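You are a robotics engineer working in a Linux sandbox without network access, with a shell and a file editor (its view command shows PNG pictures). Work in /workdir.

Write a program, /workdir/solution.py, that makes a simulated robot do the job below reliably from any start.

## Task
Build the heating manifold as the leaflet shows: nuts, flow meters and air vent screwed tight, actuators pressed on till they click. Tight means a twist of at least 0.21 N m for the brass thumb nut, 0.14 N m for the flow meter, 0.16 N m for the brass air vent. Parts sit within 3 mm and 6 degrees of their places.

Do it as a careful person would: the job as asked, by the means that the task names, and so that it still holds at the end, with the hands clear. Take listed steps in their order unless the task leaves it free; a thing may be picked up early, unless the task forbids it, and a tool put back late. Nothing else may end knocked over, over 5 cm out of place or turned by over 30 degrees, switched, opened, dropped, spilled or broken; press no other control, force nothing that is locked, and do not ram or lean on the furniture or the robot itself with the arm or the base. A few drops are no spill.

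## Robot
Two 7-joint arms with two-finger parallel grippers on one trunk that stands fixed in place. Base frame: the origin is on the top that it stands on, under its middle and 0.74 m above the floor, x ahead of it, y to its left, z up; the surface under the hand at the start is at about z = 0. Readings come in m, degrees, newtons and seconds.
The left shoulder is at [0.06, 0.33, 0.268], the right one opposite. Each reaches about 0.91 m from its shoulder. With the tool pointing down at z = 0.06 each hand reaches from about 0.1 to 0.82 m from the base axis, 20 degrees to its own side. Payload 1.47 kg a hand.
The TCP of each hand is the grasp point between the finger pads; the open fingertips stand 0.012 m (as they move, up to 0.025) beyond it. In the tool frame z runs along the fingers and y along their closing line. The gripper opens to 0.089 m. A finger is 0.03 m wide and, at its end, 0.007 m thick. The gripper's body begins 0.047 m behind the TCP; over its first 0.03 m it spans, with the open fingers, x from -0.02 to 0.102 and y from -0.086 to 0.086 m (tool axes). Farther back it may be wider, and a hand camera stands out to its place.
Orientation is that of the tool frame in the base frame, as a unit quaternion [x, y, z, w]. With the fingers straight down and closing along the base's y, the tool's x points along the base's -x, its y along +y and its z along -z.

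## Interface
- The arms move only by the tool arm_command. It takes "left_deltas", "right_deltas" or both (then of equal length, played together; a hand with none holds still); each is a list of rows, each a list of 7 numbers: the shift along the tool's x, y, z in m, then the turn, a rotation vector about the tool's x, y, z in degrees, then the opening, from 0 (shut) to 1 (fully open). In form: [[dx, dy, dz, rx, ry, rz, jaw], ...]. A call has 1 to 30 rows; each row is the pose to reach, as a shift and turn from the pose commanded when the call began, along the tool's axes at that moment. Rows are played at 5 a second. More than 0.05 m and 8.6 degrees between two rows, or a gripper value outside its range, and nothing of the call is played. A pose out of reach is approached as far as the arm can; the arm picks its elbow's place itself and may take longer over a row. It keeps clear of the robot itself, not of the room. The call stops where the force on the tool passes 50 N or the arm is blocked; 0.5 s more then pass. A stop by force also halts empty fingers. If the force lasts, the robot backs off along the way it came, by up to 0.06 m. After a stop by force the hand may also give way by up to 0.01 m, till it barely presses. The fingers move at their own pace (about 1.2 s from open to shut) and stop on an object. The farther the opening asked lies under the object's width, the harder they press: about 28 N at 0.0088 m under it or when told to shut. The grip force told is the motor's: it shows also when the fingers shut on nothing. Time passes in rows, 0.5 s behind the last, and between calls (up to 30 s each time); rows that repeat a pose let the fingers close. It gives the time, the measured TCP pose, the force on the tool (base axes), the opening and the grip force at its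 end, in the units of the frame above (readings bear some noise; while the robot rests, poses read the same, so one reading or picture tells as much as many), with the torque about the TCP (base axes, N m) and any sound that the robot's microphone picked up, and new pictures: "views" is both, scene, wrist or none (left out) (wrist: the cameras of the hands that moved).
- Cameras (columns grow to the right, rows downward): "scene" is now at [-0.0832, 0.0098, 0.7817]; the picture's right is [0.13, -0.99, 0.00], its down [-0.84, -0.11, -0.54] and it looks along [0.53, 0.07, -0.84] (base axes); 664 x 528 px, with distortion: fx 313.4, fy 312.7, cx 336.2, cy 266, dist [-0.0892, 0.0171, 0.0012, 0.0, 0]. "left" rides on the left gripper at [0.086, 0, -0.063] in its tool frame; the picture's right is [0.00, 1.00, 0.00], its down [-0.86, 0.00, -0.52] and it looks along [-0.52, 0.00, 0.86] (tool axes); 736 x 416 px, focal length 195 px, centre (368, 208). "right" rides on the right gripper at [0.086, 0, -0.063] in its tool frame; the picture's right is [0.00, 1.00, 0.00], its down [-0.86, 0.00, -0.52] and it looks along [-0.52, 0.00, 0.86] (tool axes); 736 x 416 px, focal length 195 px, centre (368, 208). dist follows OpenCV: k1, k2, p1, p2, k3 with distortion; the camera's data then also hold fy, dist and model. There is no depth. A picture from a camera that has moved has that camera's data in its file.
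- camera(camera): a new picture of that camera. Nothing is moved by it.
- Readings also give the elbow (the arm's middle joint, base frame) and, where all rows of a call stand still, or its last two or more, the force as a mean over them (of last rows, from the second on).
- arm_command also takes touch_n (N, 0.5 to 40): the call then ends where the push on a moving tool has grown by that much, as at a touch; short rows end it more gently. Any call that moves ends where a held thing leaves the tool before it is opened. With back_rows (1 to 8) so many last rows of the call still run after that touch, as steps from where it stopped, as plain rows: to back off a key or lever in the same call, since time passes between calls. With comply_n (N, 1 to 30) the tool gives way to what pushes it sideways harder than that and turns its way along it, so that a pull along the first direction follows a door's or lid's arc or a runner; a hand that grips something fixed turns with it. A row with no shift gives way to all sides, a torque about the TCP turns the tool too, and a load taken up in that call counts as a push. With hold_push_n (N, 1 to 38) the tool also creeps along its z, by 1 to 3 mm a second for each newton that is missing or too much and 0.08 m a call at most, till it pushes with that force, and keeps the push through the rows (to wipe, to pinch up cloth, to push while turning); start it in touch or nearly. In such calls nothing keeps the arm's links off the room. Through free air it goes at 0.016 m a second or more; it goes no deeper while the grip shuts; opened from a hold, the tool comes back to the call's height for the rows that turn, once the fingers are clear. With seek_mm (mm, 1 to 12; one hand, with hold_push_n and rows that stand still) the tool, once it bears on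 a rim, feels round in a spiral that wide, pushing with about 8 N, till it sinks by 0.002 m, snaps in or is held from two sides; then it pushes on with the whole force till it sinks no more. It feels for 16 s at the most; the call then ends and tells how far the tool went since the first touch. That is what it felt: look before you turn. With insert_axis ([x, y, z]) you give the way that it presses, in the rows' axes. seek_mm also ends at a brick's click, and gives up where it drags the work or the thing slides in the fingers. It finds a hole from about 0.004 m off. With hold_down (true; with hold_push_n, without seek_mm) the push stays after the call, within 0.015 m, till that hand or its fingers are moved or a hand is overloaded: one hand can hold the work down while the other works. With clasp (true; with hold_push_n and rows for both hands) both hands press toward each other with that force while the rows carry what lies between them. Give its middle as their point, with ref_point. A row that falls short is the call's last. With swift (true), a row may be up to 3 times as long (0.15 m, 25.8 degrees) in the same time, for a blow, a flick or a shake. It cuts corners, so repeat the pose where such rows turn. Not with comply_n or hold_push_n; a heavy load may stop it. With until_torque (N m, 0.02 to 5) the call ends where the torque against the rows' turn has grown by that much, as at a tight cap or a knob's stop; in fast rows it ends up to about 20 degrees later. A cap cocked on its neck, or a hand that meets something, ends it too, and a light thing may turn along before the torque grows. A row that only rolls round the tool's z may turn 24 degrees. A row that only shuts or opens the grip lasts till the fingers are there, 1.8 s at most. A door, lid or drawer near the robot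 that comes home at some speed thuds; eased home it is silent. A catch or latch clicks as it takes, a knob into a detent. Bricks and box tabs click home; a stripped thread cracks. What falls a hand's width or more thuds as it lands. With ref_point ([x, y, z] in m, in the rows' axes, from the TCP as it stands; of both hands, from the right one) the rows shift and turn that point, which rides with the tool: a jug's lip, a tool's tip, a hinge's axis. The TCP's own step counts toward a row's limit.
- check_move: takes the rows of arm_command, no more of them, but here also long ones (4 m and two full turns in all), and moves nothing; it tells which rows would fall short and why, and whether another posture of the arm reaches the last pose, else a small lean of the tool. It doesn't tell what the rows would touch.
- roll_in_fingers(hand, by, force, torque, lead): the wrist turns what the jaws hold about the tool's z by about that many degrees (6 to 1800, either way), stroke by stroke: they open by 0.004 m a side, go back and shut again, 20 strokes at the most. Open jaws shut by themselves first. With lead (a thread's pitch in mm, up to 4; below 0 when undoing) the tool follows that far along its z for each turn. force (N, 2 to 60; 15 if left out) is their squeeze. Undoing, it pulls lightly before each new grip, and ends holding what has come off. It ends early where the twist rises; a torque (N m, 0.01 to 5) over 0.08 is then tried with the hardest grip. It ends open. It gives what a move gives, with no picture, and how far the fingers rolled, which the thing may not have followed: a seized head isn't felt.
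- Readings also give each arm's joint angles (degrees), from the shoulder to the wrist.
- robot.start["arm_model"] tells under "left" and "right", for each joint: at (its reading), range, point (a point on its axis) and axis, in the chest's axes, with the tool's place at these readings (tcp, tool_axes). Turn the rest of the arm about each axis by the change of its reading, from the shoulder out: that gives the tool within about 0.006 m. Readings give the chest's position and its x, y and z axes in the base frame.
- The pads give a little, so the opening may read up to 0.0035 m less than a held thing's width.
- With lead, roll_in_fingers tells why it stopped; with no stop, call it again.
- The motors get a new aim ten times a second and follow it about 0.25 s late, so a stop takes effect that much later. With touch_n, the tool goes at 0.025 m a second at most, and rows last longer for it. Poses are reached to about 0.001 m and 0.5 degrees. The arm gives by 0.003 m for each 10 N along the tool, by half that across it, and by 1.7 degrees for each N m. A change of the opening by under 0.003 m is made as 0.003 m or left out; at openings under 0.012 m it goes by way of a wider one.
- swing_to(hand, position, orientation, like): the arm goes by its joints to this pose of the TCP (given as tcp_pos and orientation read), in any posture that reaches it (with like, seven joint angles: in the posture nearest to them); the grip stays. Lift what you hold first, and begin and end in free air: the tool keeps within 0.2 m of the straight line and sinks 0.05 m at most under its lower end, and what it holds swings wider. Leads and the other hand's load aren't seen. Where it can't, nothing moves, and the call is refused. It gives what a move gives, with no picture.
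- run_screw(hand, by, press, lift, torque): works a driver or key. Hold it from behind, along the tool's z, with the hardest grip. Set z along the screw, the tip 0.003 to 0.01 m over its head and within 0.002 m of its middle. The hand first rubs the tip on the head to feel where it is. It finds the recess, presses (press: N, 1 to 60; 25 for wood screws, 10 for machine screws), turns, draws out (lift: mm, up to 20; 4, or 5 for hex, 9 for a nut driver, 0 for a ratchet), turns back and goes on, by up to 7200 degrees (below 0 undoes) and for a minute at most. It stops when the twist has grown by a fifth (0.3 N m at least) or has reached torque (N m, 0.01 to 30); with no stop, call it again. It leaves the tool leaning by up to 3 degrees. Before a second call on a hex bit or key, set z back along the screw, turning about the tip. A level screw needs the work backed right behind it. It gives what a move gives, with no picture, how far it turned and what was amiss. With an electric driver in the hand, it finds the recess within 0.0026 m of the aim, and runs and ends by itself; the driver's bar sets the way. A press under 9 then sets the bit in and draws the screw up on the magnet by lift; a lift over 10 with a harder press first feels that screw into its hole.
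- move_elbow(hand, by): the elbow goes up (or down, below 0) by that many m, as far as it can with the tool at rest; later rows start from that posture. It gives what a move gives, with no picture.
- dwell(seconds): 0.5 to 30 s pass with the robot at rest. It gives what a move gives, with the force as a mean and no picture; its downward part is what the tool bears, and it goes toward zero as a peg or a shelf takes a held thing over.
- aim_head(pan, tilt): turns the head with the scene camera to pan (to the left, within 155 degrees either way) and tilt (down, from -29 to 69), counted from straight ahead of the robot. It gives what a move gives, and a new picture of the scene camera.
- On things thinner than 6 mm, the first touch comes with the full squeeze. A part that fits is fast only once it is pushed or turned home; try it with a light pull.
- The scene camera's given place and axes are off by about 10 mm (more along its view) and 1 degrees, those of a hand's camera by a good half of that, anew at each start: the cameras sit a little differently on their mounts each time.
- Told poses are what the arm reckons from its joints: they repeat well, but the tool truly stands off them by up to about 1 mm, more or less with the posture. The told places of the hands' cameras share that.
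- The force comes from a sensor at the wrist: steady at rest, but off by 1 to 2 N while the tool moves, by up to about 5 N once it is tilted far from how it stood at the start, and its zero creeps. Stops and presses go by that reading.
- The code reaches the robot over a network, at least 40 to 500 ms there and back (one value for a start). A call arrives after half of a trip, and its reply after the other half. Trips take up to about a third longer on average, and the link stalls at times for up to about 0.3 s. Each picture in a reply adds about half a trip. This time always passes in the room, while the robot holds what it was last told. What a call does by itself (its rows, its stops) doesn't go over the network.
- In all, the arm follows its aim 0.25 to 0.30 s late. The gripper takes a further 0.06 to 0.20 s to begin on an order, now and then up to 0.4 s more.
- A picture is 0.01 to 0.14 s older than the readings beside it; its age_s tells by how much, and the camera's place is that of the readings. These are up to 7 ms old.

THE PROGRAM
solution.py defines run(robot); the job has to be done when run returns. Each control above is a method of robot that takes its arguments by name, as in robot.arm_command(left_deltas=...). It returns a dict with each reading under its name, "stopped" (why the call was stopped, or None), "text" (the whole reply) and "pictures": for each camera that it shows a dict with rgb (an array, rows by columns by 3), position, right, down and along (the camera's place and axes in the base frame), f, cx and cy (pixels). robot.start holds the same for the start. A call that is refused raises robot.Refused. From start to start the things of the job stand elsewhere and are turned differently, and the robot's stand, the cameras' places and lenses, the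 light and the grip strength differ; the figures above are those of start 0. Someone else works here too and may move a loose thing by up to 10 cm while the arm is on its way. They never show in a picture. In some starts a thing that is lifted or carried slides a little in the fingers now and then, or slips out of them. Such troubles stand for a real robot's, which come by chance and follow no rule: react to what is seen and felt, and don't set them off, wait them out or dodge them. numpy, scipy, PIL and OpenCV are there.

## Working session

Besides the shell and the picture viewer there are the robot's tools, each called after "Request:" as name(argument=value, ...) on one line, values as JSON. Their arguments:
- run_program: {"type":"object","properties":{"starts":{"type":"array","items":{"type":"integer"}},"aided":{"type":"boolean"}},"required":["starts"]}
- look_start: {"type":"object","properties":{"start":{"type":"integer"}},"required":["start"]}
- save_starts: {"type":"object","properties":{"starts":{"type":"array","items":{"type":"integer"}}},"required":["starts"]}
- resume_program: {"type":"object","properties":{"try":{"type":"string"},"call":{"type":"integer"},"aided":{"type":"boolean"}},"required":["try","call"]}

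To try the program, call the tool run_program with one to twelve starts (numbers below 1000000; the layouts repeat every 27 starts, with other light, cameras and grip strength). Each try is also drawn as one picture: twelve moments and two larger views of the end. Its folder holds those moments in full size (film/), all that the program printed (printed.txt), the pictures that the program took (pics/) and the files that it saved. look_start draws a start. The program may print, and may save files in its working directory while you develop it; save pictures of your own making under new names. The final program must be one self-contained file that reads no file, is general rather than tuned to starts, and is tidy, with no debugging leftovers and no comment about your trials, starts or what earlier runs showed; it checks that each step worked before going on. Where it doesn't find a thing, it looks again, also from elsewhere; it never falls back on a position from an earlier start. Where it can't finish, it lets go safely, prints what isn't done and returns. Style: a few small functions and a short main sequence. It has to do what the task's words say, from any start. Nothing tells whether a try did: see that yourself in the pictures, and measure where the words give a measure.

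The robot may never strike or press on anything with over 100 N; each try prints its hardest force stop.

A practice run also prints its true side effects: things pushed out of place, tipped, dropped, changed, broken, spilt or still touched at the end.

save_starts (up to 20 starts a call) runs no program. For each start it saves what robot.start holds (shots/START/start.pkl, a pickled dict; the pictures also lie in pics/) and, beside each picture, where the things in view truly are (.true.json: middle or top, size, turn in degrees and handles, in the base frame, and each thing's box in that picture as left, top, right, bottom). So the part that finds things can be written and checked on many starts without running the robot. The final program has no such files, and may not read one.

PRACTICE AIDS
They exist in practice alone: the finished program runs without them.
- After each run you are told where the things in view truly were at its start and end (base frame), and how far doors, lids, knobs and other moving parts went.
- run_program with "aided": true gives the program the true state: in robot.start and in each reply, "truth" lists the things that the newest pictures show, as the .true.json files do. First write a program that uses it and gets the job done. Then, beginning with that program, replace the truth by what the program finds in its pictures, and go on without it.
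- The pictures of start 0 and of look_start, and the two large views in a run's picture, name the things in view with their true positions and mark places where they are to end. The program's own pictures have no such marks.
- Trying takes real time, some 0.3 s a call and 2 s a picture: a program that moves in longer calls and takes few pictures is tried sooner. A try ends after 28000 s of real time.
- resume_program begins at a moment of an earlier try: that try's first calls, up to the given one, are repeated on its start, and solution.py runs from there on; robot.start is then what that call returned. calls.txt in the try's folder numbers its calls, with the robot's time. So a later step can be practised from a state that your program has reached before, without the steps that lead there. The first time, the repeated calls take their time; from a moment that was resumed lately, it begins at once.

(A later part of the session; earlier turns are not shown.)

```bash
cd /workdir; cat dev/p5_work.py
```

```text
# ---------------------------------------------------------------- looking and handling

def note(*words):
    pass


def eye_at(x, y, z, heading, lean):
    """The tool pose that puts the camera at this place."""
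    R = pointing_down(heading, lean)
    return Pose(np.array([x, y, z]) - R @ CAMERA.p, R)


def views_around(arm, centre):
    """Tool poses from which the base, standing at the centre, is seen from four sides."""
    sides = (-0.12, 0, 0.3, 0, 0), (-0.02, 0.08, 0.21, -90, 12), (0.04, 0, 0.26, -180, 18), (-0.02, -0.08, 0.2, -270, 18)
    return [eye_at(centre[0] + x, centre[1] + arm.sign * y, z, heading * arm.sign, lean) for x, y, z, heading, lean in sides]


class Cell:
    """Both arms at the bench."""

    def __init__(self, robot):
        self.arms = [Arm(robot, "left"), Arm(robot, "right")]
        self.bench, self.busy, self.astray, self.rolled = None, self.arms[0], set(), {}

    def other(self, arm):
        return self.arms[arm is self.arms[0]]

    def go(self, arm, goal):
        """The nook between the robot's post and the other shoulder is entered and left from the front, without rising."""
        nooks = [pose for pose in (arm.aim, goal) if pose.p[0] < 0.16 and arm.sign * pose.p[1] < 0]
        for stop in [pose.shifted(X * (0.17 - pose.p[0])) for pose in nooks if len(nooks) == 1] + [goal]:
            arm.travel(stop, clear_height(self.bench, arm, stop) if self.bench else 0.3)

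    def park(self, arm):
        if not arm.parked():
            self.go(arm, arm.home)

    def use(self, arm):
        self.park(self.other(arm))
        self.busy = arm
        return arm

    # ------------------------------------------------------------ looking

    def calibrate(self, shift):
        """Each hand camera looks at the base from four sides; returns these pictures."""
        taken, bases, centre = [], [], np.array([0.4, 0.02])
        for arm in self.arms:
            pictures, arm.mount = [], Pose()
            for side in range(4):
                self.use(arm).travel(views_around(arm, centre + shift)[side], 0.0)
                pictures.append(arm.look())
                centre = rough_base(pictures[0]).pose.p[:2]
            arm.mount, base, miss = calibrate(pictures)
            note(arm.side, "base", base.p / MM, np.degrees(rotvec(base.R)[2]), "miss", miss, arm.mount.p / MM)
            if miss > 0.8:
                raise Trouble("the base was not seen clearly")
            for picture in pictures:
                picture.camera = picture.told @ arm.mount
            taken += pictures
            bases.append(base)
        self.bench = Bench(bases[0].nudged(bases[0].step_to(bases[1]) / 2))
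        return taken

    def survey(self, shift, pictures=()):
        """Looks over the whole bench for the loose parts."""
        pictures = list(pictures)
        for arm in (self.busy, self.other(self.busy)):
            for x, y, heading in ((0.17, 0.09, 0), (0.27, 0.27, -90), (0.17, 0.5, -45), (0.33, 0.44, -90), (0.5, 0.45, -90), (0.47, 0.25, -90)):
                view = eye_at(x + shift, arm.sign * y + shift, 0.27, heading * arm.sign, 12)
                if arm.strain(view) is not None:
                    self.use(arm).travel(view, 0.22)
                    pictures.append(arm.look())
        self.bench.loose = []
        for picture in pictures:
            picture.explain(self.bench.assembly)
        self.search(pictures, self.bench.low, self.bench.high)
        note("found", *(seen(thing) for thing in self.bench.loose), self.bench.missing(self.arms))

    def search(self, pictures, low, high):
        """Looks in the pictures for the parts whose places are not known: on the bench and, after a drop, on the assembly."""
        bench, centre = self.bench, self.bench.base.pose.p[:2]
        low, high = np.maximum(low, bench.low), np.minimum(high, bench.high)
        near, far = np.maximum(low, centre - (0.11, 0.18)), np.minimum(high, centre + (0.11, 0.18))
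        for bars, cell in ((True, 6 * MM), (False, 3 * MM)):
            while (high > low + 0.03).all() and (wanted := {kind: n for kind, n in bench.missing(self.arms).items() if (kind in BARS) == bars}):
                surveys = [Survey(pictures, bench.others(), low, high, bench.floors, cell)]
                if self.astray & set(wanted) and (far > near + 0.03).all():
                    surveys.append(AssemblySurvey(pictures, bench.fixed + bench.loose, near, far, cell))
                found = find(wanted, surveys, pictures, bench.others(), bench.ground, self.astray)
                bench.loose += found
                if not found:
                    break

    def look_around(self, arm, shift):
        """Pictures of the assembly from four sides."""
        arm.opening, pictures = FULL_OPEN, []
        for view in views_around(arm, self.bench.base.pose.p + shift):
            view = view.shifted(Z * max(0.02, lift_needed(self.bench, hand_for(view, FULL_OPEN, 0))))
            if arm.strain(view) is not None:
                self.go(arm, view)
                pictures.append(arm.look())
        return pictures

    def look_at(self, arm, thing, tool):
        """Two close pictures of a thing, on the way to this pose of the tool."""
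        arm.opening, pictures = FULL_OPEN, []
        for view in plan_views(self.bench, arm, thing, tool):
            self.go(arm, view)
            pictures.append(arm.look())
        return pictures

    def refresh(self, pictures, centre, reach):
        """Brings the loose parts around the centre up to date; someone may have moved them."""
        bench = self.bench
        for picture in pictures:
            picture.explain(bench.assembly)
        for old in sorted(bench.loose, key=lambda thing: thing.distance(centre)):
            others, distance = bench.others(old), old.distance(centre)
            clear = distance < 0.1 and all(picture.shows(old.corners, others).mean() > 0.7 for picture in pictures)
            if distance <= 0 or clear and (distance < 0.06 or merit(old, pictures, others) < 0):
                new = polished(old, pictures, others, bench.ground)
                bench.loose.remove(old)
                if merit(new, pictures, others) > 0:
                    bench.loose.append(new)
                else:
                    note("gone", seen(old), likeness(new, pictures, others))
        self.search(pictures, centre[:2] - reach, centre[:2] + reach)

    def track(self, pictures, near, *others):
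        """Finds where the assembly stands now, as its plate is loose on the mat."""
        bench = self.bench
        things = [thing for thing in bench.assembly if thing.distance(near) < 0.06 or thing.kind == "base"]
        motion = displacement(things, pictures, [*others, *bench.others(*things)], Pose(near))
        for thing in bench.assembly:
            thing.pose = motion @ thing.pose
        note("track", (motion(near) - near)[:2] / MM, np.degrees(rotvec(motion.R)[2]), "base", bench.base.pose.p[:2] / MM,
             *(likeness(thing, pictures, bench.others(thing)) for thing in things[:3]))

    # ------------------------------------------------------------ handling

    def pick(self, kinds):
        """Takes the easiest loose part of these kinds, or a thing that is in its way; returns the arm that holds it."""
        bench = self.bench
        for turn in range(4):
            if not (wanted := bench.due(kinds)):
                break
            thing, plan = plan_next(bench, wanted, self.arms)
            if not plan:
                self.push(wanted[turn % len(wanted)])
                continue
            arm = self.use(plan[1])
            pictures = self.look_at(arm, thing, thing.pose @ plan[2].pose)
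            record("look", thing, arm)
            self.refresh(pictures, thing.middle, 0.15 + thing.shape.reach)
            for same in bench.loose:
                if same.kind == thing.kind and np.linalg.norm(same.middle - thing.middle) < 0.025:
                    if (now := plan_pick(bench, same, [arm])) and (turn or now[0] < plan[0] + 60):
                        self.take(same, *now)
                        return arm
        raise Trouble(f"no {' or '.join(kinds)} was found that can be taken")

    def push(self, thing):
        """Has a close look at a thing that cannot be gripped, and if that is still so, pushes it towards the open."""
        for pushing in (False, True):
            arm, begin, end = plan_push(self.bench, thing, self.arms)
            if pushing:
                self.use(arm).opening = 0.0
                self.go(arm, begin.back(0.05))
                if arm.feel(begin, 5) < 3 * MM:
                    arm.feel(end, 10)
                note("push", seen(thing), (arm.pose.p - begin.p) / MM)
                arm.failed.append(begin)
                arm.play(arm.line(arm.aim.back(0.04), 0.01))
            self.refresh(self.look_at(self.use(arm), thing, begin), thing.middle, 0.15)
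            thing = min(self.bench.loose, key=lambda other: np.linalg.norm(other.middle - thing.middle) + (other.kind != thing.kind))
            if plan_pick(self.bench, thing, self.arms):
                return

    def take(self, thing, cost, arm, grasp, spare):
        tool = thing.pose @ grasp.pose
        note("take", seen(thing), arm.side, "tilt", round(angle(tool.axis, -Z)), "cost", round(cost), "fits", int(grasp.fits), "spare", spare / MM)
        arm.opening = min(grasp.width + spare, FULL_OPEN)
        self.go(arm, tool.back(0.055))
        self.bench.loose.remove(thing)
        unloaded = arm.force[2]
        self.close_on(arm, thing, grasp)
        arm.move(arm.aim.shifted(Z * 0.008), 0.004)
        if unloaded - arm.force[2] > (13 if thing.kind in BARS else 6):
            arm.failed.append(tool)
            arm.feel(arm.aim.shifted(Z * -0.008), 20)
            arm.let_go()
            raise Trouble(f"the {thing.kind} is caught on something")
        arm.move(arm.aim.shifted(Z * 0.02).back(0.04), 0.02)
        self.check_hold(arm, arm.look())

    def close_on(self, arm, thing, grasp):
        tool = thing.pose @ grasp.pose
        short = arm.feel(tool, 7)
        if short < grasp.leeway + 2 * MM:
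            arm.grip(grasp.width - 0.011)
            if abs(arm.width - grasp.width + 0.5 * MM) < (6 if not grasp.fits else 4.4 if thing.kind in BARS else 3) * MM:
                miss = tool.local(arm.pose.p) * [1, 0, 1]
                arm.held, arm.grasp, arm.held_width = thing.at((grasp.pose @ Pose(miss)).inv()), grasp, arm.width
                arm.hanging = arm.downward()
                return
        arm.failed.append(tool)
        note("short", short / MM, "width", arm.width / MM, grasp.width / MM)
        raise Trouble(f"the fingers did not close on the {thing.kind}")

    def check_hold(self, arm, picture):
        """Looks whether the part has slid in the fingers, in one of the ways that it has hung since the last look, or swivelled."""
        thing, ways = arm.held.at(picture.tool @ arm.held.pose), (arm.hanging, unit(arm.hanging + arm.downward()), arm.downward())
        slips = [(way * by * MM, 0) for way in ways for by in range(19)]
        slips += [(Z * by * MM, way * turn) for by in (0, 3, 6, 9) for way in (-1, 1) for turn in range(6, 46, 3) if thing.kind not in ROUND]
        scores = joint_likeness([thing], [picture], [], [picture.tool @ Pose(slide, spin(Y, turn)) @ picture.tool.inv() for slide, turn in slips])
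        slide, turn = slips[scores.argmax()]
        slid = scores.max() > scores[[np.linalg.norm(slide) < 3.5 * MM and not turn for slide, turn in slips]].max() + 0.25
        record("hold", thing, arm)
        note("hold", seen(thing), likeness(thing, [picture]), arm.width / MM, *(["SLID", slide / MM, turn, scores.max() - scores[0]] * int(slid)))
        if slid:
            arm.held.pose = Pose(0.8 * slide, spin(Y, turn)) @ arm.held.pose
        if slid and turn:
            thing = fit(thing.at(picture.tool @ arm.held.pose), [picture], [], (0.003, 0.0005, 0.003, 0.005, 0.05, 0.005), axes=picture.tool.R)
            arm.held.pose = picture.tool.inv() @ thing.pose
        arm.hanging = arm.downward()

    def hand_over(self, giver):
        """Passes the part to the other hand, so that it is held in a way from which it can be mounted."""
        taker = self.other(giver)
        grasp, pose = plan_handover(self.bench, giver, taker)
        self.go(giver, pose @ giver.held.pose.inv())
        taker.opening = min(grasp.width + 0.016, FULL_OPEN)
        taker.travel((pose @ grasp.pose).back(0.07), taker.aim.p[2])
        taker.move((pose @ grasp.pose).back(0.04))
        pictures, hands = [giver.look(), taker.look()], [hand_for(arm.pose, arm.width, 0) for arm in self.arms]
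        giver.take_stock()
        self.check_hold(giver, pictures[0])
        expected = giver.held.at(giver.pose @ giver.held.pose)
        record("pass", expected, giver)
        swing = min(0.06, 0.002 / expected.shape.reach)
        thing = settle(expected, pictures, hands, (0.002, 0.0005, 0.002, 0.005, swing, 0.005), giver.pose.R)
        thing = fit(thing, pictures, hands, (0.002, 0.001, 0.002, 0.005, swing, 0.005), (3, 2, 2), giver.pose.R)
        note("pass", seen(expected), "->", seen(thing), likeness(thing, pictures, hands))
        taker.move((thing.pose @ grasp.pose).back(0.04))
        self.close_on(taker, thing, grasp)
        giver.let_go(0.016, 0.08)
        self.use(taker)
        self.check_hold(taker, taker.look())
        return taker

    def fetch(self, kinds):
        """Clears the site and gets a part of these kinds into a hand, ready to be mounted; returns that arm."""
        for _ in range(7):
            arm = next((arm for arm in self.arms if arm.held), None) or self.pick(kinds)
            checkpoint(self, "p")
            if arm.held.kind in kinds and not any(map(self.bench.in_the_way, self.bench.loose)):
                if arm.grasp.fits:
                    return arm
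                if passable(arm.held.kind, arm.grasp):
                    return self.hand_over(arm)
            self.lay_down(arm)
        raise Trouble(f"no good hold was had on a {' or '.join(kinds)}")

    def lay_down(self, arm):
        thing = plan_laying_down(self.bench, self.use(arm))
        tool = thing.pose @ arm.held.pose.inv()
        self.go(arm, tool.shifted(Z * 0.025))
        arm.feel(tool.shifted(Z * -0.008), 4, 0.002)
        self.bench.loose.append(at_rest(thing, self.bench.ground))
        arm.let_go()
        note("laid down", seen(thing))

    def empty_hands(self):
        """Brings the hands into the clear, and lays down what they hold."""
        for arm in self.arms:
            arm.take_stock()
        for arm in sorted(self.arms, key=lambda arm: bool(arm.held)):
            if arm.held and not self.other(arm).held:
                arm.rise(0.055)
                self.lay_down(arm)
            elif not arm.parked():
                arm.held = None
                arm.grip(arm.width + 0.012)
                arm.play(arm.line(arm.aim.back(0.04), 0.02))

    def recover(self, shift):
        """After a mishap: empties the hands, and looks for what has gone astray, where it happened and around the assembly."""
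        bench, spot = self.bench, np.r_[self.busy.pose.p[:2], 0.02]
        self.empty_hands()
        if missing := bench.missing(self.arms):
            self.astray.update(missing)
            arm = self.use(self.busy)
            pictures = self.look_at(arm, Thing("nut", Pose(spot)), plan_overhead(arm, spot + Z * 0.05))
            if not bench.on_plate(spot, 0.05):
                self.refresh(pictures, spot, 0.2)
            if bench.missing(self.arms):
                around = self.look_around(arm, shift)
                self.track(around, bench.base.middle)
                record("around", bench.base, arm)
                self.refresh(pictures + around, spot, 1.0)
                note("around", *(seen(thing) for thing in bench.loose if thing.kind in missing), bench.missing(self.arms))
```

```bash
cd /workdir; cat dev/p4_plan.py
```

```text
# ---------------------------------------------------------------- grasps

# Where round parts can be held: the height on their axis, their width there, how far the fingertips should pass that
# place and how far at least, the least and greatest slant of the tool (0 is from the part's top, 90 from its side), and
# how far that place may lie off the middle of the pads. A part is mounted from the first of its holds.
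HOLDS = {
    "nut": [(9.7, 28, 5, -0.5, 0, 180, 10)],
    "collar": [(6.5, 30.6, 4.5, -2.5, 0, 180, 10)],
    "meter": [(21, 19, 4, 2, 0, 25, 0), (0, 25, 9, 4, 60, 120, 0), (7, 25, 9, 2, 25, 180, 10), (32, 19, 7, 3, 50, 110, 0),
              (49, 14, 6, 2, 50, 130, 10)],
    "vent": [(39, 30, 8, 4, 0, 25, 0), (12, 30, 12, 5, 60, 120, 0), (28, 30, 12, 3, 25, 180, 10), (44, 30, 12, 3, 50, 130, 0)],
    "actuator": [(38, 42, 9, 4, 0, 25, 0), (10, 42, 14, 5, 60, 120, 0), (22, 42, 14, 3, 25, 180, 10), (38, 42, 14, 3, 50, 130, 0)],
    "red thermometer": [(26, 36, 6, -1, 0, 180, 10), (6, 7, 7, 5, 150, 180, 0)],
}
HOLDS["blue thermometer"] = HOLDS["red thermometer"]
DOWN = pointing_down(0)


class Grasp:
    """The tool's pose in a part's frame. `fits` says that the part can be mounted from it, `cost` how awkward it is."""

    def __init__(self, point, R, width, bite, least, fits, cost):
        self.pose = Pose(np.array(point) * MM - R[:, 2] * (fingertip(width * MM) - bite * MM), R)
        self.width, self.leeway, self.fits, self.cost = width * MM, (bite - least) * MM, fits, cost
        self.sideways = R[2, 2] > -0.6

    def shallower(self, by):
        other = copy.copy(self)
        other.pose, other.leeway, other.cost = self.pose.back(by), self.leeway - by, self.cost + 4 * by / MM
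        other.fits = self.fits and (other.leeway > 2 * MM or by < 0.5 * MM)
        return other


def grasps(kind, up, fitting=False):
    """The ways to hold a part, or only those that it can be mounted from; `up` is given in the part's frame."""
    found = round_grasps(kind, up, fitting) if kind in ROUND else beam_grasps(kind)
    return [grasp for grasp in found if grasp.fits or not fitting]


def round_grasps(kind, up, fitting):
    lean, facing = round(angle(up, Z)), np.degrees(np.arctan2(up[1], up[0]))
    slants = {0, 12, 24} if fitting else {0, 180} | {lean + more for more in (-42, -33, -24, -12, 0, 12, 24, 33, 42)}
    length = SHAPES[kind].corners[:, 2].max() / MM
    flat = length < 35
    steepest = 54 if "thermometer" in kind else 25 if fitting or lean < 8 or not flat else -1
    for rank, (height, width, bite, least, low, high, off) in enumerate(HOLDS[kind]):
        for slant, roll, flip in itertools.product(slants, range(0, 360, 15), (0, 180)):
            R = spin(Z, facing + roll) @ spin(Y, slant) @ DOWN @ spin(Z, flip)
            if low <= slant <= high and not (flip and slant in (0, 180)) and (R[:, 2] @ up < -0.69 or fitting):
                for aside in {0, -off, off}:
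                    fits = slant <= steepest and not rank and not aside
                    cost = 1.3 * slant if fits else 25 * rank + flip / 9 + abs(aside) + 0.3 * abs(slant - 90 * (not flat))
                    cost += 1.2 * max(0, slant - 48) * (kind in RINGS)
                    yield Grasp(Z * height + R[:, 0] * aside, R, width, bite, least, fits, cost)
    for roll, flip in itertools.product(range(0, 360, 10), (0, 180)) if not flat else ():
        yield Grasp(Z * length / 2, spin(Z, facing + roll) @ spin(X, 90) @ spin(Z, flip), length, 9, 2, False, 90)


def beam_grasps(kind):
    if kind == "strap":
        holds = [(x, 5, roll, 0, 20, 5.5, -1) for x in range(-60, 61, 15) for roll in (0, 180)]
        holds += [(x, 5, roll, 0, 10, 7, 3) for x in (-30, 30) for roll in (-90, 90)]
    else:
        holds = [(x, 0, roll, 0, 32, 10, -4) for x in range(-45, 46, 15) for roll in (0, 180)]
        holds += [(0, 25, 0, turn, 16 if kind == "red bar" else 25, 4.5, 1.5) for turn in (0, 90)]
        holds += [(x, -3.5, roll, 0, 69, 13, 5) for x in (0, -12, 12, -25, 25) for roll in (-90, 90)]
    for (x, z, roll, turn, width, bite, least), slant, flip in itertools.product(holds, (0, -15, 15, -28, 28, -40, 40), (0, 180)):
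        R = spin(X, roll) @ spin(Z, turn) @ spin(Y, slant) @ DOWN @ spin(Z, flip)
        fits = roll == 0 and abs(slant) < 30 and abs(x) < 50
        yield Grasp([x, 0, z], R, width, bite, least, fits, 0.7 * abs(x) + abs(slant) + 120 * (z > 20))


def hand_for(tool, width, spare):
    return Thing("hand", tool, hand_shape(round(width, 3), round(min(width + spare, FULL_OPEN), 3)))


def gap_between(mover, points):
    """How near the points come to the moving thing, up to 20 mm."""
    points = points[np.linalg.norm(points - mover.middle, axis=1) < mover.shape.reach + 20 * MM]
    return mover.distance(points).min(initial=20 * MM)


class Bench:
    """What is known of the bench: the fixed things, the base, and the parts, loose or mounted (by their seats)."""

    def __init__(self, base):
        self.origin, self.base, self.loose, self.mounted, self.fast = base, Thing("base", base), [], {}, set()
        self.robot = Thing("robot", Pose())
        self.fixed = [self.robot, Thing("fixtures", base), Thing("leaflet", base @ Pose([0.127, 0, -0.006], spin(Y, 30)))]
        self.low, self.high = np.array([0.0, base.p[1] - 0.59]), base.p[:2] + [0.27, 0.59]

    def on_plate(self, points, margin=0.0):
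        return (np.abs(self.base.pose.local(points)[..., :2]) < np.array([0.085, 0.15]) + margin).all(-1)

    def ground(self, points, margin=0.0):
        x, y, _ = np.moveaxis(self.origin.local(points), -1, 0)
        on_mat = (x > -0.2 - margin) & (np.abs(y) < 0.43 + margin)
        return np.select([self.on_plate(points, margin), on_mat, np.abs(y) < 0.573 + margin], [PLATE_TOP, MAT_TOP, 0.0], -MM)

    def floors(self, grid):
        ground = self.ground(grid)
        return [(z, ground == z) for z in np.unique(ground) if z >= 0]

    def in_the_way(self, thing):
        """Whether a loose thing lies on the plate, or where the ends of the bars stand out over it."""
        x, y, _ = np.abs(self.base.pose.local(thing.corners)).T
        return self.on_plate(thing.middle) or ((x < 0.072) & (y < 0.166)).any()

    def due(self, kinds):
        """The loose things that may be taken next for a part of these kinds; what lies in the way comes first."""
        blocking = list(filter(self.in_the_way, self.loose))
        return [thing for thing in blocking if thing.kind not in kinds] or blocking or [thing for thing in self.loose if thing.kind in kinds]

    def mount(self, seat, lengthwise=0.0):
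        """Notes that a part is on this seat: at its final place if it is fast, else where it rests."""
        place = self.place_of(seat, JOINTS[seat.kind].rest * (seat not in self.fast))
        self.mounted[seat] = Thing(seat.kind, place @ Pose(X * lengthwise))
        self.mounted[seat].mounted = True

    def unmount(self, seat, *loose):
        del self.mounted[seat]
        self.fast.discard(seat)
        self.loose += loose

    @property
    def assembly(self):
        return [self.base, *self.mounted.values()]

    def place_of(self, seat, above=0.0):
        """The pose of a part on this seat, or so many mm above it."""
        support = next(thing for thing in self.assembly if thing.kind == seat.support)
        return support.pose @ Pose(np.array([seat.x, seat.y, seat.z + above]) * MM, spin(Z, seat.turn))

    def others(self, *but):
        return [thing for thing in self.fixed + self.assembly + self.loose if thing not in but]

    def obstacles(self, near, reach, *but):
        points = np.vstack([thing.corners for thing in self.others(*but)])
        return points[np.linalg.norm((points - near)[:, :2], axis=1) < reach]

    def headroom(self, thing):
        corners = thing.corners
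        return (corners[:, 2] - self.ground(corners, 3 * MM)).min()

    def missing(self, arms=()):
        known = self.loose + self.assembly + [arm.held for arm in arms if arm.held]
        counts = {kind: count - sum(thing.kind == kind for thing in known) for kind, count in PARTS.items()}
        return {kind: count for kind, count in counts.items() if count > 0}


def cheapest(options, *surcharges):
    """Yields the (cost, ...) options, cheapest first. Each surcharge is worked out only when needed; None rules an option out."""
    queue = [(option[0], k, 0) for k, option in enumerate(options)]
    heapq.heapify(queue)
    while queue:
        cost, k, stage = heapq.heappop(queue)
        if stage == len(surcharges):
            yield (cost, *options[k][1:])
        elif (extra := surcharges[stage](*options[k][1:])) is not None:
            heapq.heappush(queue, (cost + extra, k, stage + 1))


def crowding(gap):
    """The cost of passing this near to something; None where it would be pushed hard."""
    return None if gap < -1.5 * MM else 2.2 * max(0.0, 6 - gap / MM) ** 2


def plan_pick(bench, thing, arms, *but):
    """The best (cost, arm, grasp, spare opening) to take a loose thing with, or None."""
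    points, options = bench.obstacles(thing.middle, 0.25, thing, *but), []
    for full, spare in itertools.product(grasps(thing.kind, thing.pose.R[2]), (0.016, 0.009)):
        tool = thing.pose @ full.pose
        tilt, half = angle(tool.axis, -Z), full.width / 2
        if tilt < (60 if thing.kind in BARS else 46):
            tips = tool([[x * MM, y, fingertip(full.width)] for x in range(-15, 16, 5) for y in np.outer((-1, 1), (half, half + spare / 2 + 7 * MM)).flat])
            grasp = full.shallower(max(0.0, (bench.ground(tips, 3 * MM) + 1.8 * MM - tips[:, 2]).max() / -tool.axis[2]))
            tool = thing.pose @ grasp.pose
            for arm in arms if grasp.leeway >= 0 and clear_of_robot(tool) else ():
                if arm.kinematics.within_reach(tool):
                    options.append((grasp.cost + tilt + arm.effort(tool) + 70 * (not grasp.fits) + 12 * (spare < 0.01), arm, grasp, spare))

    def awkwardness(arm, grasp, spare):
        hand = hand_for(thing.pose @ grasp.pose, grasp.width, spare)
        return crowding(gap_between(hand, points)) if bench.headroom(hand) > MM else None

    def detour(arm, grasp, _):
        if (strain := arm.strain(thing.pose @ grasp.pose, 0.07)) is not None:
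            return strain + 60 * (grasp.sideways and not grasp.fits and not passable(thing.kind, grasp))

    return next(cheapest(options, awkwardness, detour), None)


def plan_next(bench, wanted, arms):
    """Which loose thing to take, and its plan: the easiest of the wanted ones, or a neighbour that hems one of them in."""
    options = [(plan[0], thing, plan) for thing in wanted if (plan := plan_pick(bench, thing, arms))]
    if all(cost > 240 for cost, _, _ in options):
        for thing, other in itertools.product(wanted, bench.loose):
            if other not in wanted and thing.distance(other.corners).min() < 0.03:
                if (freed := plan_pick(bench, thing, arms, other)) and (plan := plan_pick(bench, other, arms)):
                    options.append((freed[0] + 0.3 * plan[0] + 70, other, plan))
    return min(options, key=lambda option: option[0], default=(0, None, None))[1:]


def plan_push(bench, thing, arms):
    """For a thing that cannot be gripped where it lies: the arm, and where its shut fingers begin and end a push into the open."""
    points, options = bench.obstacles(thing.middle, 0.3), []
    inward = (bench.origin([-0.15, 0, 0]) - thing.middle) * [1, 1, 0]
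    for veer, heading, lean, arm in itertools.product(range(-80, 81, 20), range(0, 360, 30), (0, -20, 20, -35), arms):
        way, R = unit(spin(Z, veer) @ inward), pointing_down(heading, lean)
        behind = next(by for by in np.arange(0.02, 0.3, 0.002) if thing.distance(thing.middle - by * way) > 0.022)
        begin = Pose(thing.middle - behind * way - fingertip(0) * R[:, 2], R)
        if clear_of_robot(begin) and arm.kinematics.within_reach(begin):
            options.append((abs(veer) + abs(lean) + 30 * abs(R[:, 0] @ way) + arm.effort(begin), arm, begin, 0.06 * way))

    def low(begin, stroke):
        room = min(bench.headroom(hand_for(pose, 0, 0)) for pose in (begin, begin.shifted(stroke)))
        return begin.shifted(Z * (2.5 * MM - room))

    room = lambda arm, begin, stroke: crowding(gap_between(hand_for(low(begin, stroke), 0, 0), points))
    for _, arm, begin, stroke in cheapest(options, room, lambda arm, begin, stroke: arm.strain(low(begin, stroke), 0.06),
                                          lambda arm, begin, stroke: arm.strain(low(begin, stroke).shifted(stroke), 0.04)):
        return arm, low(begin, stroke), low(begin, stroke).shifted(stroke)
    raise Trouble(f"the {thing.kind} cannot be got at")


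def plan_approach(bench, arm, place, tool, width, turns, *but):
    """Of the given turns of a part about its axis at this place, the pose that suits the hand best; `tool` is in the part's frame."""
    points, options = bench.obstacles(place.p, 0.25, *but), []
    for turn in turns:
        goal = place @ Pose(R=spin(Z, turn))
        options.append((arm.effort(goal @ tool), goal))

    def awkwardness(goal):
        hand = hand_for(goal @ tool, width, 0.010)
        return crowding(gap_between(hand, points)) if bench.headroom(hand) > MM else None

    for _, goal in cheapest(options, awkwardness, lambda goal: arm.strain(goal @ tool, 0.06)):
        return goal
    raise Trouble(f"there is no room for the {arm.side} hand")


def plan_laying_down(bench, arm):
    """A pose for the held part on the mat, in the open and near the middle. A ring is set down as upright as may be, to fall flat."""
    points, ring, options = bench.obstacles(bench.origin.p, 1), arm.held.kind in RINGS, []
    spots, taken = bench.origin([[x, y, 0.03] for x in np.arange(-0.165, 0.07, 0.02) for y in np.arange(-0.4, 0.41, 0.02)]), cKDTree(points[:, :2])
    for heading, lean in itertools.product(range(0, 360, 45 if ring else 15), range(-44, 45, 11) if ring else [0]):
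        thing = arm.held.at(Pose(R=pointing_down(heading, lean)) @ arm.held.pose)
        footprint = (thing.corners - thing.middle)[::len(thing.corners) // 40, :2]
        room = taken.query(spots[:, None, :2] + footprint)[0].min(1)
        costs = 1500 * np.maximum(0, 0.06 - room) + 40 * np.abs(spots[:, 1]) + 1000 * bench.on_plate(spots)
        for k in np.argsort(costs)[:12]:
            laid = (lowered if ring else at_rest)(thing.moved(shift=spots[k] - thing.middle), bench.ground)
            slant = 3 * max(15, angle(laid.pose.axis, Z)) * ring + abs(lean)
            options.append((costs[k] + slant + arm.effort(laid.pose @ arm.held.pose.inv()), laid))

    def awkwardness(thing):
        hand = hand_for(thing.pose @ arm.held.pose.inv(), arm.width, 0.012)
        cost = crowding(min(gap_between(hand, points), gap_between(thing, points) - 4 * MM))
        return (500 if cost is None else cost) + 1000 * bench.in_the_way(thing) + 1000 * (bench.headroom(hand) < -2 * MM)

    for _, thing in cheapest(options, awkwardness, lambda thing: arm.strain(thing.pose @ arm.held.pose.inv(), 0.06)):
        return thing
    raise Trouble(f"there is no room to lay the {arm.held.kind} down")


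def taking_grasps(kind, giving, width):
    """The grasps, best first, from which a part can be mounted and that leave room for the hand that gives it."""
    points = hand_for(giving, width, 0.012).corners
    options = [(grasp.cost + 20 * abs(grasp.pose.R[:, 1] @ giving.R[:, 1]), grasp) for grasp in grasps(kind, -giving.axis, True)]
    options = sorted(options, key=lambda option: option[0])[:120]
    room = lambda grasp: crowding(gap_between(hand_for(grasp.pose, grasp.width, 0.014), points) + 1.5 * MM)
    return (grasp for cost, grasp in cheapest(options, room) if cost < 90)


def passable(kind, grasp):
    return grasp.sideways and kind not in RINGS and next(taking_grasps(kind, grasp.pose, grasp.width), None) is not None


def plan_handover(bench, giver, taker):
    """The taker's grasp, and the part's pose in the air where both hands can meet."""
    part, giving, options = giver.held, hand_for(giver.held.pose.inv(), giver.width, 0.012), []
    for rank, grasp in enumerate(itertools.islice(taking_grasps(part.kind, giving.pose, giver.width), 6)):
        between = unit(grasp.pose.axis - giving.pose.axis)
        below = grasp.pose.axis + giving.pose.axis
        below = unit(below if np.linalg.norm(below) > 0.3 else np.cross(between, giving.pose.R[:, 1]))
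        axes = np.array([np.cross(between, below), between, below])
        movers = [part.at(Pose()), giving, hand_for(grasp.pose, grasp.width, 0.014)]
        for roll, x in itertools.product((0, -15, 15, -30, 30, 180), (0.27, 0.33, 0.40)):
            R = spin(Y, roll) @ np.diag([-giver.sign, giver.sign, -1.0]) @ axes
            options.append((4 * rank + abs(roll) / 4 + 60 * x, grasp, Pose([x, 0, 0.12] - R @ (grasp.pose.p + giving.pose.p) / 2, R), movers))

    def raised(pose, movers):
        return pose.shifted(Z * max(lift_needed(bench, mover.at(pose @ mover.pose)) for mover in movers))

    def strain(grasp, pose, movers):
        pose = raised(pose, movers)
        costs = giver.strain(pose @ giving.pose, 0.08), taker.strain(pose @ grasp.pose, 0.07)
        return None if None in costs else sum(costs)

    for _, grasp, pose, movers in cheapest(options, strain):
        return grasp, raised(pose, movers)
    raise Trouble(f"the {part.kind} cannot be passed to the other hand")


def lift_needed(bench, mover, *but):
    """How far the thing has to rise to stand well clear over everything beneath it."""
    corners = mover.corners
    points = bench.obstacles(mover.middle, mover.shape.reach + 0.02, bench.robot, *but)
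    cells = lambda p: (np.floor(p[:, :2] / 0.015) @ [1000, 1]).astype(int) + 100000
    tops = np.full(200000, PLATE_TOP)
    for offset in (dx + dy for dx in (-1000, 0, 1000) for dy in (-1, 0, 1)):
        np.maximum.at(tops, cells(points) + offset, points[:, 2])
    return max(0.0, (tops[cells(corners)] + 0.02 - corners[:, 2]).max())


def clear_height(bench, arm, goal):
    """How high the TCP has to pass for the hand and its load to stay over everything on the way to the goal."""
    if np.linalg.norm((goal.p - arm.aim.p)[:2]) < 0.02 and np.linalg.norm(rotvec(arm.aim.R.T @ goal.R)) < 0.3:
        return 0.0
    sweep = np.vstack([arm.bulk() @ pose.R.T for pose in (arm.aim, goal)])
    low = sweep[sweep[:, 2] < sweep[:, 2].min() + 0.08]
    way = cKDTree([pose.p[:2] for pose in arm.through(*arm.route(goal))])
    points = bench.obstacles(goal.p, 2, bench.robot)
    beneath = way.query(points[:, :2])[0] < np.linalg.norm(low[:, :2], axis=1).max() + 0.02
    return points[beneath, 2].max(initial=PLATE_TOP) + 0.025 - low[:, 2].min()


def plan_overhead(arm, point, headings=range(0, 360, 15)):
    """A pose in which the hand points down at the point, turned as little as may be."""
    poses = [(lean, Pose(point, pointing_down(heading, lean))) for heading in headings for lean in (0, -25, 25)]
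    for _, pose in cheapest([(arm.effort(pose) + abs(lean), pose) for lean, pose in poses], lambda pose: arm.strain(pose.back(0.1))):
        return pose.back(0.03)
    return arm.aim


def plan_views(bench, arm, thing, tool):
    """Two tool poses to look at the thing from: one to a side of the way to the grasp (a beam is seen abreast), one on it."""
    upright, along = turn_onto(tool.axis, -Z) @ tool.R, thing.pose.R[:, 0]
    beam = thing.kind in BARS or stranded(thing) and not thing.mounted
    abreast = [pointing_down(np.degrees(np.arctan2(along[1], along[0])) + turn) for turn in (-90, 90) if beam]
    abreast.sort(key=lambda R: arm.effort(Pose(tool.p, R)) + (arm.strain(Pose(tool.p, R).back(0.1)) or 0))

    def first_reached(offsets, *preferred):
        for R, (x, y) in itertools.product((*preferred, upright, tool.R), offsets):
            view = Pose(thing.middle + R @ [x, y, -0.1], R)
            view = view.shifted(Z * lift_needed(bench, hand_for(view, FULL_OPEN, 0)))
            if arm.strain(view) is not None:
                return [view]
        return []

    aside = first_reached([(-0.1, 0), (-0.05, 0.08), (-0.05, -0.08), (0.05, 0), (0, 0.05), (0, -0.05)], *abreast)
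    return aside + (first_reached([(0, 0)]) or [tool.back(0.07)])
```

```bash
cd /workdir; cat dev/p0_head.py dev/p3_arm.py
```

```text
"""Builds the heating manifold of the leaflet with two arms, guided by the hand cameras."""
import collections
import contextlib
import copy
import functools
import heapq
import itertools

import cv2
import numpy as np
from scipy.spatial import cKDTree
from scipy.spatial.transform import Rotation

MM = 0.001
X, Y, Z = np.eye(3)
FULL_OPEN = 0.0888


class Trouble(Exception):
    """A step did not work out; whoever catches this looks again and tries anew."""


# ---------------------------------------------------------------- poses

def unit(v):
    return v / (np.linalg.norm(v, axis=-1, keepdims=True) + 1e-12)


def spin(axis, degrees):
    return cv2.Rodrigues(unit(np.asarray(axis, float)) * np.radians(degrees))[0]


def rotvec(R):
    return Rotation.from_matrix(R).as_rotvec()


def angle(a, b):
    return np.degrees(np.arccos(np.clip(unit(a) @ unit(b), -1, 1)))


def turn_onto(a, b):
    """The shortest turn that takes direction a to direction b."""
    axis = np.cross(a, b)
    if np.linalg.norm(axis) < 1e-9:
        axis = np.cross(a, X if abs(unit(a)[0]) < 0.9 else Y)
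    return spin(axis, angle(a, b))


class Pose:
    def __init__(self, p=(0, 0, 0), R=np.eye(3)):
        self.p, self.R = np.array(p, float), np.array(R, float)

    def __matmul__(self, other):
        return Pose(self.p + self.R @ other.p, self.R @ other.R)

    def __call__(self, points):
        return np.asarray(points) @ self.R.T + self.p

    def inv(self):
        return Pose(-self.R.T @ self.p, self.R.T)

    def local(self, points):
        return (np.asarray(points) - self.p) @ self.R

    def shifted(self, by):
        return Pose(self.p + by, self.R)

    def nudged(self, step):
        """Shifted by step[:3] and turned by the rotation vector step[3:], both in its own axes."""
        return self @ Pose(step[:3], cv2.Rodrigues(np.array(step[3:], float))[0])

    def back(self, by):
        return self.shifted(-by * self.axis)

    def step_to(self, other):
        return np.r_[self.local(other.p), rotvec(self.R.T @ other.R)]

    @property
    def axis(self):
        return self.R[:, 2]


def pointing_down(heading, lean=0.0):
    """Tool axes. At heading 0 the camera is on the robot's side; a lean above 0 lowers the camera."""
    return spin(Z, heading) @ spin(Y, -lean).T @ np.diag([-1.0, 1.0, -1.0])


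# ---------------------------------------------------------------- arms

MARGINS, WIDE_BERTH = np.array([8, 8, 8, 5.5, 8, 8, 8]), 1.1

# Points of the hand and wrist, each with the distance that the robot keeps it from its post, its columns and its shoulders.
KEEP_OFF = np.array([[0, 27, 15, 73, 99, 0], [0, -27, 15, 73, 99, 0], [0, 45, -23, 80, 109, 0], [0, -45, -23, 80, 109, 0],
                     [89, 0, -70, 56, 85, 135], [0, 0, -130, 94, 121, 190], [0, 0, -180, 94, 121, 196], [0, 0, -250, 75, 100, 175]]) * MM


def clear_of_robot(tool, share=1.0):
    x, y, z = tool(KEEP_OFF[:, :3]).T
    aside = np.hypot(x - 0.06, np.abs(y) - 0.33)
    return (np.c_[np.hypot(x, y), aside, np.hypot(aside, np.maximum(0.268 - z, 0))] > share * KEEP_OFF[:, 3:]).all()


class Kinematics:
    def __init__(self, start, side):
        model, chest = start["arm_model"][side], np.array(start["chest position"])
        self.zero, self.limits = np.array(model["at"]), np.array(model["range"])
        self.points, self.axes = np.array(model["point"]) + chest, unit(np.array(model["axis"]))
        self.tool = Pose(model["tcp"] + chest, Rotation.from_matrix(np.array(model["tool_axes"]).T).as_matrix())

    def forward(self, joints):
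        """The tool's pose, and a point and the axis of each joint."""
        R, t, points, axes = np.eye(3), np.zeros(3), [], []
        for point, axis, by in zip(self.points, self.axes, np.radians(joints - self.zero)):
            points.append(R @ point + t)
            axes.append(R @ axis)
            M = cv2.Rodrigues(axis * by)[0]
            t, R = t + R @ (point - M @ point), R @ M
        return Pose(t, R) @ self.tool, np.array(points), np.array(axes)

    def solve(self, pose, joints):
        """Joint angles near the given ones, elbow up, that reach the pose; None if there are none."""
        for k in range(40):
            tool, points, axes = self.forward(joints)
            error = np.r_[pose.p - tool.p, 0.2 * rotvec(pose.R @ tool.R.T)]
            if k > 8 and np.linalg.norm(error) < 2e-4:
                return joints
            J = np.vstack([np.cross(axes, tool.p - points).T, 0.2 * axes.T])
            inverse = J.T @ np.linalg.inv(J @ J.T + 1e-4 * np.eye(6))
            upright = -0.5 * np.radians(joints[2]) * np.eye(7)[2] * (k < 8)
            step = inverse @ (error - J @ upright) + upright
            step *= min(1.0, 0.5 / (np.abs(step).max() + 1e-9))
            joints = np.clip(joints + np.degrees(step), self.limits[:, 0] + MARGINS, self.limits[:, 1] - MARGINS)
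        return None

    def wrist(self, pose):
        """About where the wrist's middle stands from the shoulder: behind the tool and a little to the robot's side."""
        behind = pose.p - 0.246 * pose.axis - self.points[0]
        across = np.array([-behind[1], behind[0], 0])
        return behind - 0.076 * unit(np.cross(pose.axis, across))

    def within_reach(self, pose):
        wrist = self.wrist(pose)
        return 0.145 < np.linalg.norm(wrist) < 0.63 and wrist[:2] @ (pose.p - self.points[0])[:2] > 0

    def eased(self, pose):
        """The pose, shifted level till the arm is neither cramped nor stretched, and well clear of the robot."""
        x, y, z = self.wrist(pose)
        level = np.clip(np.hypot(x, y), *np.sqrt(np.maximum(np.array([0.19, 0.6]) ** 2 - z * z, 0)))
        pose = pose.shifted(unit(np.array([x, y, 0])) * (level - np.hypot(x, y)))
        return next((other for other in (pose.shifted(X * by) for by in np.arange(0, 0.12, 0.005)) if clear_of_robot(other, WIDE_BERTH)), pose)

    def postures(self, pose):
        """The postures, with the elbow up if may be, that reach the pose."""
        wrist = pose.p - 0.25 * pose.axis - self.points[0]
        swivel = np.degrees(np.arctan2(wrist[1], wrist[0])) * np.sign(self.axes[0, 2])
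        found = []
        for roll in (-110.0, 0.0, 110.0):
            joints = self.solve(pose, np.array([swivel, 0, 0, 110, 0, 75, roll]))
            if joints is not None and all(np.abs(joints - other).max() > 20 for other in found):
                found.append(joints)
        return found

    @staticmethod
    def unmirrored(joints):
        """The shoulder has two sets of angles for each posture; this is the one with the upper arm twisted less."""
        swivel, lift, twist = joints[:3]
        return np.r_[swivel % 360 - 180, -lift, twist % 360 - 180, joints[3:]] if abs(twist) > 90 else joints

    @staticmethod
    def plain(joints):
        return abs(joints[2]) < 45 and abs(joints[4]) < 125 and joints[5] > 5


class Arm:
    def __init__(self, robot, side):
        self.robot, self.side, self.sign = robot, side, 1 if side == "left" else -1
        self.kinematics = Kinematics(robot.start, side)
        self.mount, self.opening = Pose(), FULL_OPEN
        self.held, self.grasp, self.held_width, self.hanging = None, None, 0.0, Z
        self.snaps, self.failed = 0, []
        self.home = Pose([0.16, 0.55 * self.sign, 0.3], pointing_down(180))
        self.take_stock()

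    def ask(self, control, **arguments):
        try:
            return getattr(self.robot, control)(**arguments)
        except self.robot.Refused as refusal:
            raise Trouble(f"{control} was refused: {refusal}")

    def call(self, control, **arguments):
        """Uses a control and takes in its readings; returns why it stopped, or None."""
        self.reply = self.ask(control, **arguments)
        value = lambda name: np.array(self.reply[f"{self.side}_{name}"], float)
        self.pose = Pose(value("tcp_pos"), Rotation.from_quat(value("orientation")).as_matrix())
        self.joints, self.force, self.width = Kinematics.unmirrored(value("joint angles")), value("ft_force"), float(value("grip_width"))
        self.snaps += any(sound in self.reply.get("heard", "") for sound in ("snap", "click"))
        if self.held and self.width < self.held_width - 4 * MM:
            kind, self.aim, self.held_width = self.held.kind, self.pose, self.width
            self.held = self.held if self.width > self.opening + 2.5 * MM else None
            raise Trouble(f"the {kind} slipped")
        return self.reply["stopped"]

    def look(self):
        return Picture(self.ask("camera", camera=self.side)["pictures"][self.side], self.width, self.mount)

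    def downward(self):
        """The way in which a part would slide between the pads, in the tool's axes."""
        return unit(-self.pose.R[2] * [1, 0, 1])

    def play(self, poses, **options):
        """Plays the poses as rows; returns why it stopped early, or None."""
        while poses:
            batch, poses = poses[:30], poses[30:]
            steps = [self.aim.step_to(pose) for pose in batch]
            rows = [[*s[:3].tolist(), *np.degrees(s[3:]).tolist(), self.opening / FULL_OPEN] for s in steps]
            stopped = self.call("arm_command", **{f"{self.side}_deltas": rows}, **options)
            off = batch[-1].step_to(self.pose)
            if stopped or "hold_push_n" in options or np.linalg.norm(off[:3]) > 5 * MM or np.linalg.norm(off[3:]) > 0.06:
                self.aim = self.pose
                return stopped or (None if "hold_push_n" in options else "it fell short")
            self.aim = batch[-1].nudged(0.3 * off)
        return None

    def line(self, goal, step=0.04, start=None):
        start = start or self.aim
        turn = rotvec(start.R.T @ goal.R)
        count = int(max(np.linalg.norm(goal.p - start.p) / step, np.degrees(np.linalg.norm(turn)) / 8)) + 1
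        return [Pose(start.p + (goal.p - start.p) * k / count, start.R @ cv2.Rodrigues(turn * k / count)[0])
                for k in range(1, count + 1)]

    def follow(self, path):
        if why := self.play(path + path[-1:]):
            self.failed.append(path[-1])
            raise Trouble(f"the {self.side} arm was held up: {why}")

    def move(self, goal, step=0.03):
        self.follow(self.line(goal, step))

    def rise(self, by):
        """Goes straight up by so much, or as far as it can."""
        self.play(self.line(self.aim.shifted(Z * by), 0.01))

    def feel(self, goal, force, step=0.004):
        """Goes slowly towards the goal till something pushes back; returns how far short of it that was."""
        self.play(self.line(goal, step) + [goal], touch_n=force)
        return np.linalg.norm(goal.p - self.pose.p)

    def grip(self, opening):
        self.opening = float(np.clip(opening, 0, FULL_OPEN))
        self.play([self.aim])

    def let_go(self, spare=0.012, rise=0.06):
        """Opens the fingers by so much and draws back along them."""
        self.held = None
        self.grip(self.width + spare)
        self.play(self.line(self.aim.back(rise), 0.02))

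    def parked(self):
        return np.linalg.norm(self.aim.p - self.home.p) < 0.02

    def take_stock(self):
        """Finds out where the hand stands, and whether it still holds its part."""
        self.call("dwell", seconds=0.5)
        self.aim = self.pose

    def effort(self, pose):
        """A rough cost of working at this pose: far over on the other side, turned a long way, or where it failed before."""
        failures = sum(np.linalg.norm(pose.p - old.p) < 0.03 and (pose.R * old.R).sum() > 2.85 for old in self.failed)
        return 100 * max(0.0, 0.05 - self.sign * pose.p[1]) + 4 * np.linalg.norm(rotvec(self.aim.R.T @ pose.R)) + 60 * failures

    def strain(self, pose, back=0.0):
        """The cost of working near the end of the wrist's turn, at the pose and so far behind it; None if out of reach."""
        if not (clear_of_robot(pose) and clear_of_robot(pose.back(back))):
            return None
        pairs = [(joints, self.kinematics.solve(pose.back(back), joints)) for joints in filter(Kinematics.plain, self.kinematics.postures(pose))]
        return min((1.5 * max(0, abs(near[6]) - 145, abs(far[6]) - 145) for near, far in pairs if far is not None), default=None)

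    def followable(self, poses, joints):
        """How many of the poses the arm can follow from these joint angles on, and its angles then."""
        for count, pose in enumerate(poses):
            if (further := self.kinematics.solve(pose, joints)) is None or not clear_of_robot(pose, WIDE_BERTH if pose.p[2] > 0.1 else 1.0):
                return count, joints
            joints = further
        return len(poses), joints

    def bulk(self):
        """Points of the hand and its load, in the tool's frame."""
        hand = hand_for(Pose(), min(self.width, self.opening), abs(self.width - self.opening))
        return np.vstack([body.corners for body in (hand, self.held) if body])

    def turning(self, poses, begin, end):
        """A path through the poses' places on which the tool turns as it would if the joints went evenly from begin to end."""
        places, path, bulk = np.array([pose.p for pose in poses]), poses[:1], self.bulk()
        lowest = min((bulk @ pose.R[2]).min() for pose in (poses[0], poses[-1]))
        count = int(max(np.abs(end - begin).max() / 7, len(poses) - 1))
        for share in np.arange(1, count) / count:
            place = [np.interp(share, np.linspace(0, 1, len(places)), column) for column in places.T]
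            R = self.kinematics.forward(begin + (end - begin) * share)[0].R
            pose = Pose(place, R).shifted(Z * max(0.0, lowest - (bulk @ R[2]).min()))
            path += self.line(self.kinematics.eased(pose), 0.045, path[-1])
        return path[1:] + self.line(poses[-1], 0.045, path[-1])

    def through(self, *stops):
        return [stops[0]] + [pose for a, b in zip(stops, stops[1:]) if np.linalg.norm(a.p - b.p) > MM for pose in self.line(b, start=a)]

    def route(self, goal):
        """The corners of the way to the goal; a long way or a wide turn is made where the arm is neither cramped nor stretched."""
        if np.linalg.norm(self.aim.p - goal.p) < 0.15 and np.linalg.norm(rotvec(self.aim.R.T @ goal.R)) < 0.6:
            return [self.aim, self.aim, goal, goal]
        roomy = lambda pose: Pose([max(pose.p[0], 0.3), self.sign * max(self.sign * pose.p[1], -0.15), pose.p[2]], pose.R)
        return [self.aim, roomy(self.aim), roomy(goal), goal]

    def legs(self, goal, height):
        """The way to the goal in three legs (up and out, across, down), and the joint angles at the end of the second."""
        postures = self.kinematics.postures(goal)
        if not postures:
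            self.failed.append(goal)
            raise Trouble(f"out of the {self.side} arm's reach")
        joints = min(postures, key=lambda other: (not Kinematics.plain(other), np.abs(other - self.joints).max()))
        up, first, last, over = (pose.shifted(Z * max(0, height - pose.p[2])) for pose in self.route(goal))
        leaving, arriving = self.through(self.aim, up, first), self.through(goal, over, last)
        (out, begin), (back, end) = self.followable(leaving[1:], self.joints), self.followable(arriving[1:], joints)
        crossing = leaving[out:] + self.through(first, last)[1:-1] + arriving[back:][::-1]
        return leaving[1:out + 1], self.turning(crossing, begin, end), arriving[:back][::-1], end

    def swing(self, goal, height):
        """Works the hand loose where it got stuck and swings it over by its joints; returns the rest of the way to the goal."""
        for way in (Z, self.sign * Y, X):
            self.feel(self.aim.shifted(0.06 * way), 6, 0.01)
            _, across, down, end = self.legs(goal, max(height, 0.15) + 0.06)
            with contextlib.suppress(self.robot.Refused):
                self.robot.swing_to(hand=self.side, position=across[-1].p.tolist(), like=end.tolist(),
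                                    orientation=Rotation.from_matrix(across[-1].R).as_quat().tolist())
                self.take_stock()
                return self.line(across[-1]) + down
        raise Trouble(f"the {self.side} arm is stuck")

    def travel(self, goal, height):
        """Rises to the height, crosses over, and comes down."""
        if abs(self.joints[2]) > 50 and abs(self.joints[1]) > 15:
            self.call("move_elbow", hand=self.side, by=0.2)
        out, across, down, _ = self.legs(goal, height)
        first, rest = (out + across + down, []) if len(across) < 8 else (out + across, down)
        if why := self.play(first + first[-1:]):
            note("STUCK", self.side, self.pose.p / MM, self.joints, "for", goal.p / MM, why)
            self.failed.append(goal)
            if "force" in why:
                raise Trouble(f"the {self.side} arm met something")
            rest = self.swing(goal, height)
        if rest:
            self.follow(rest)
```

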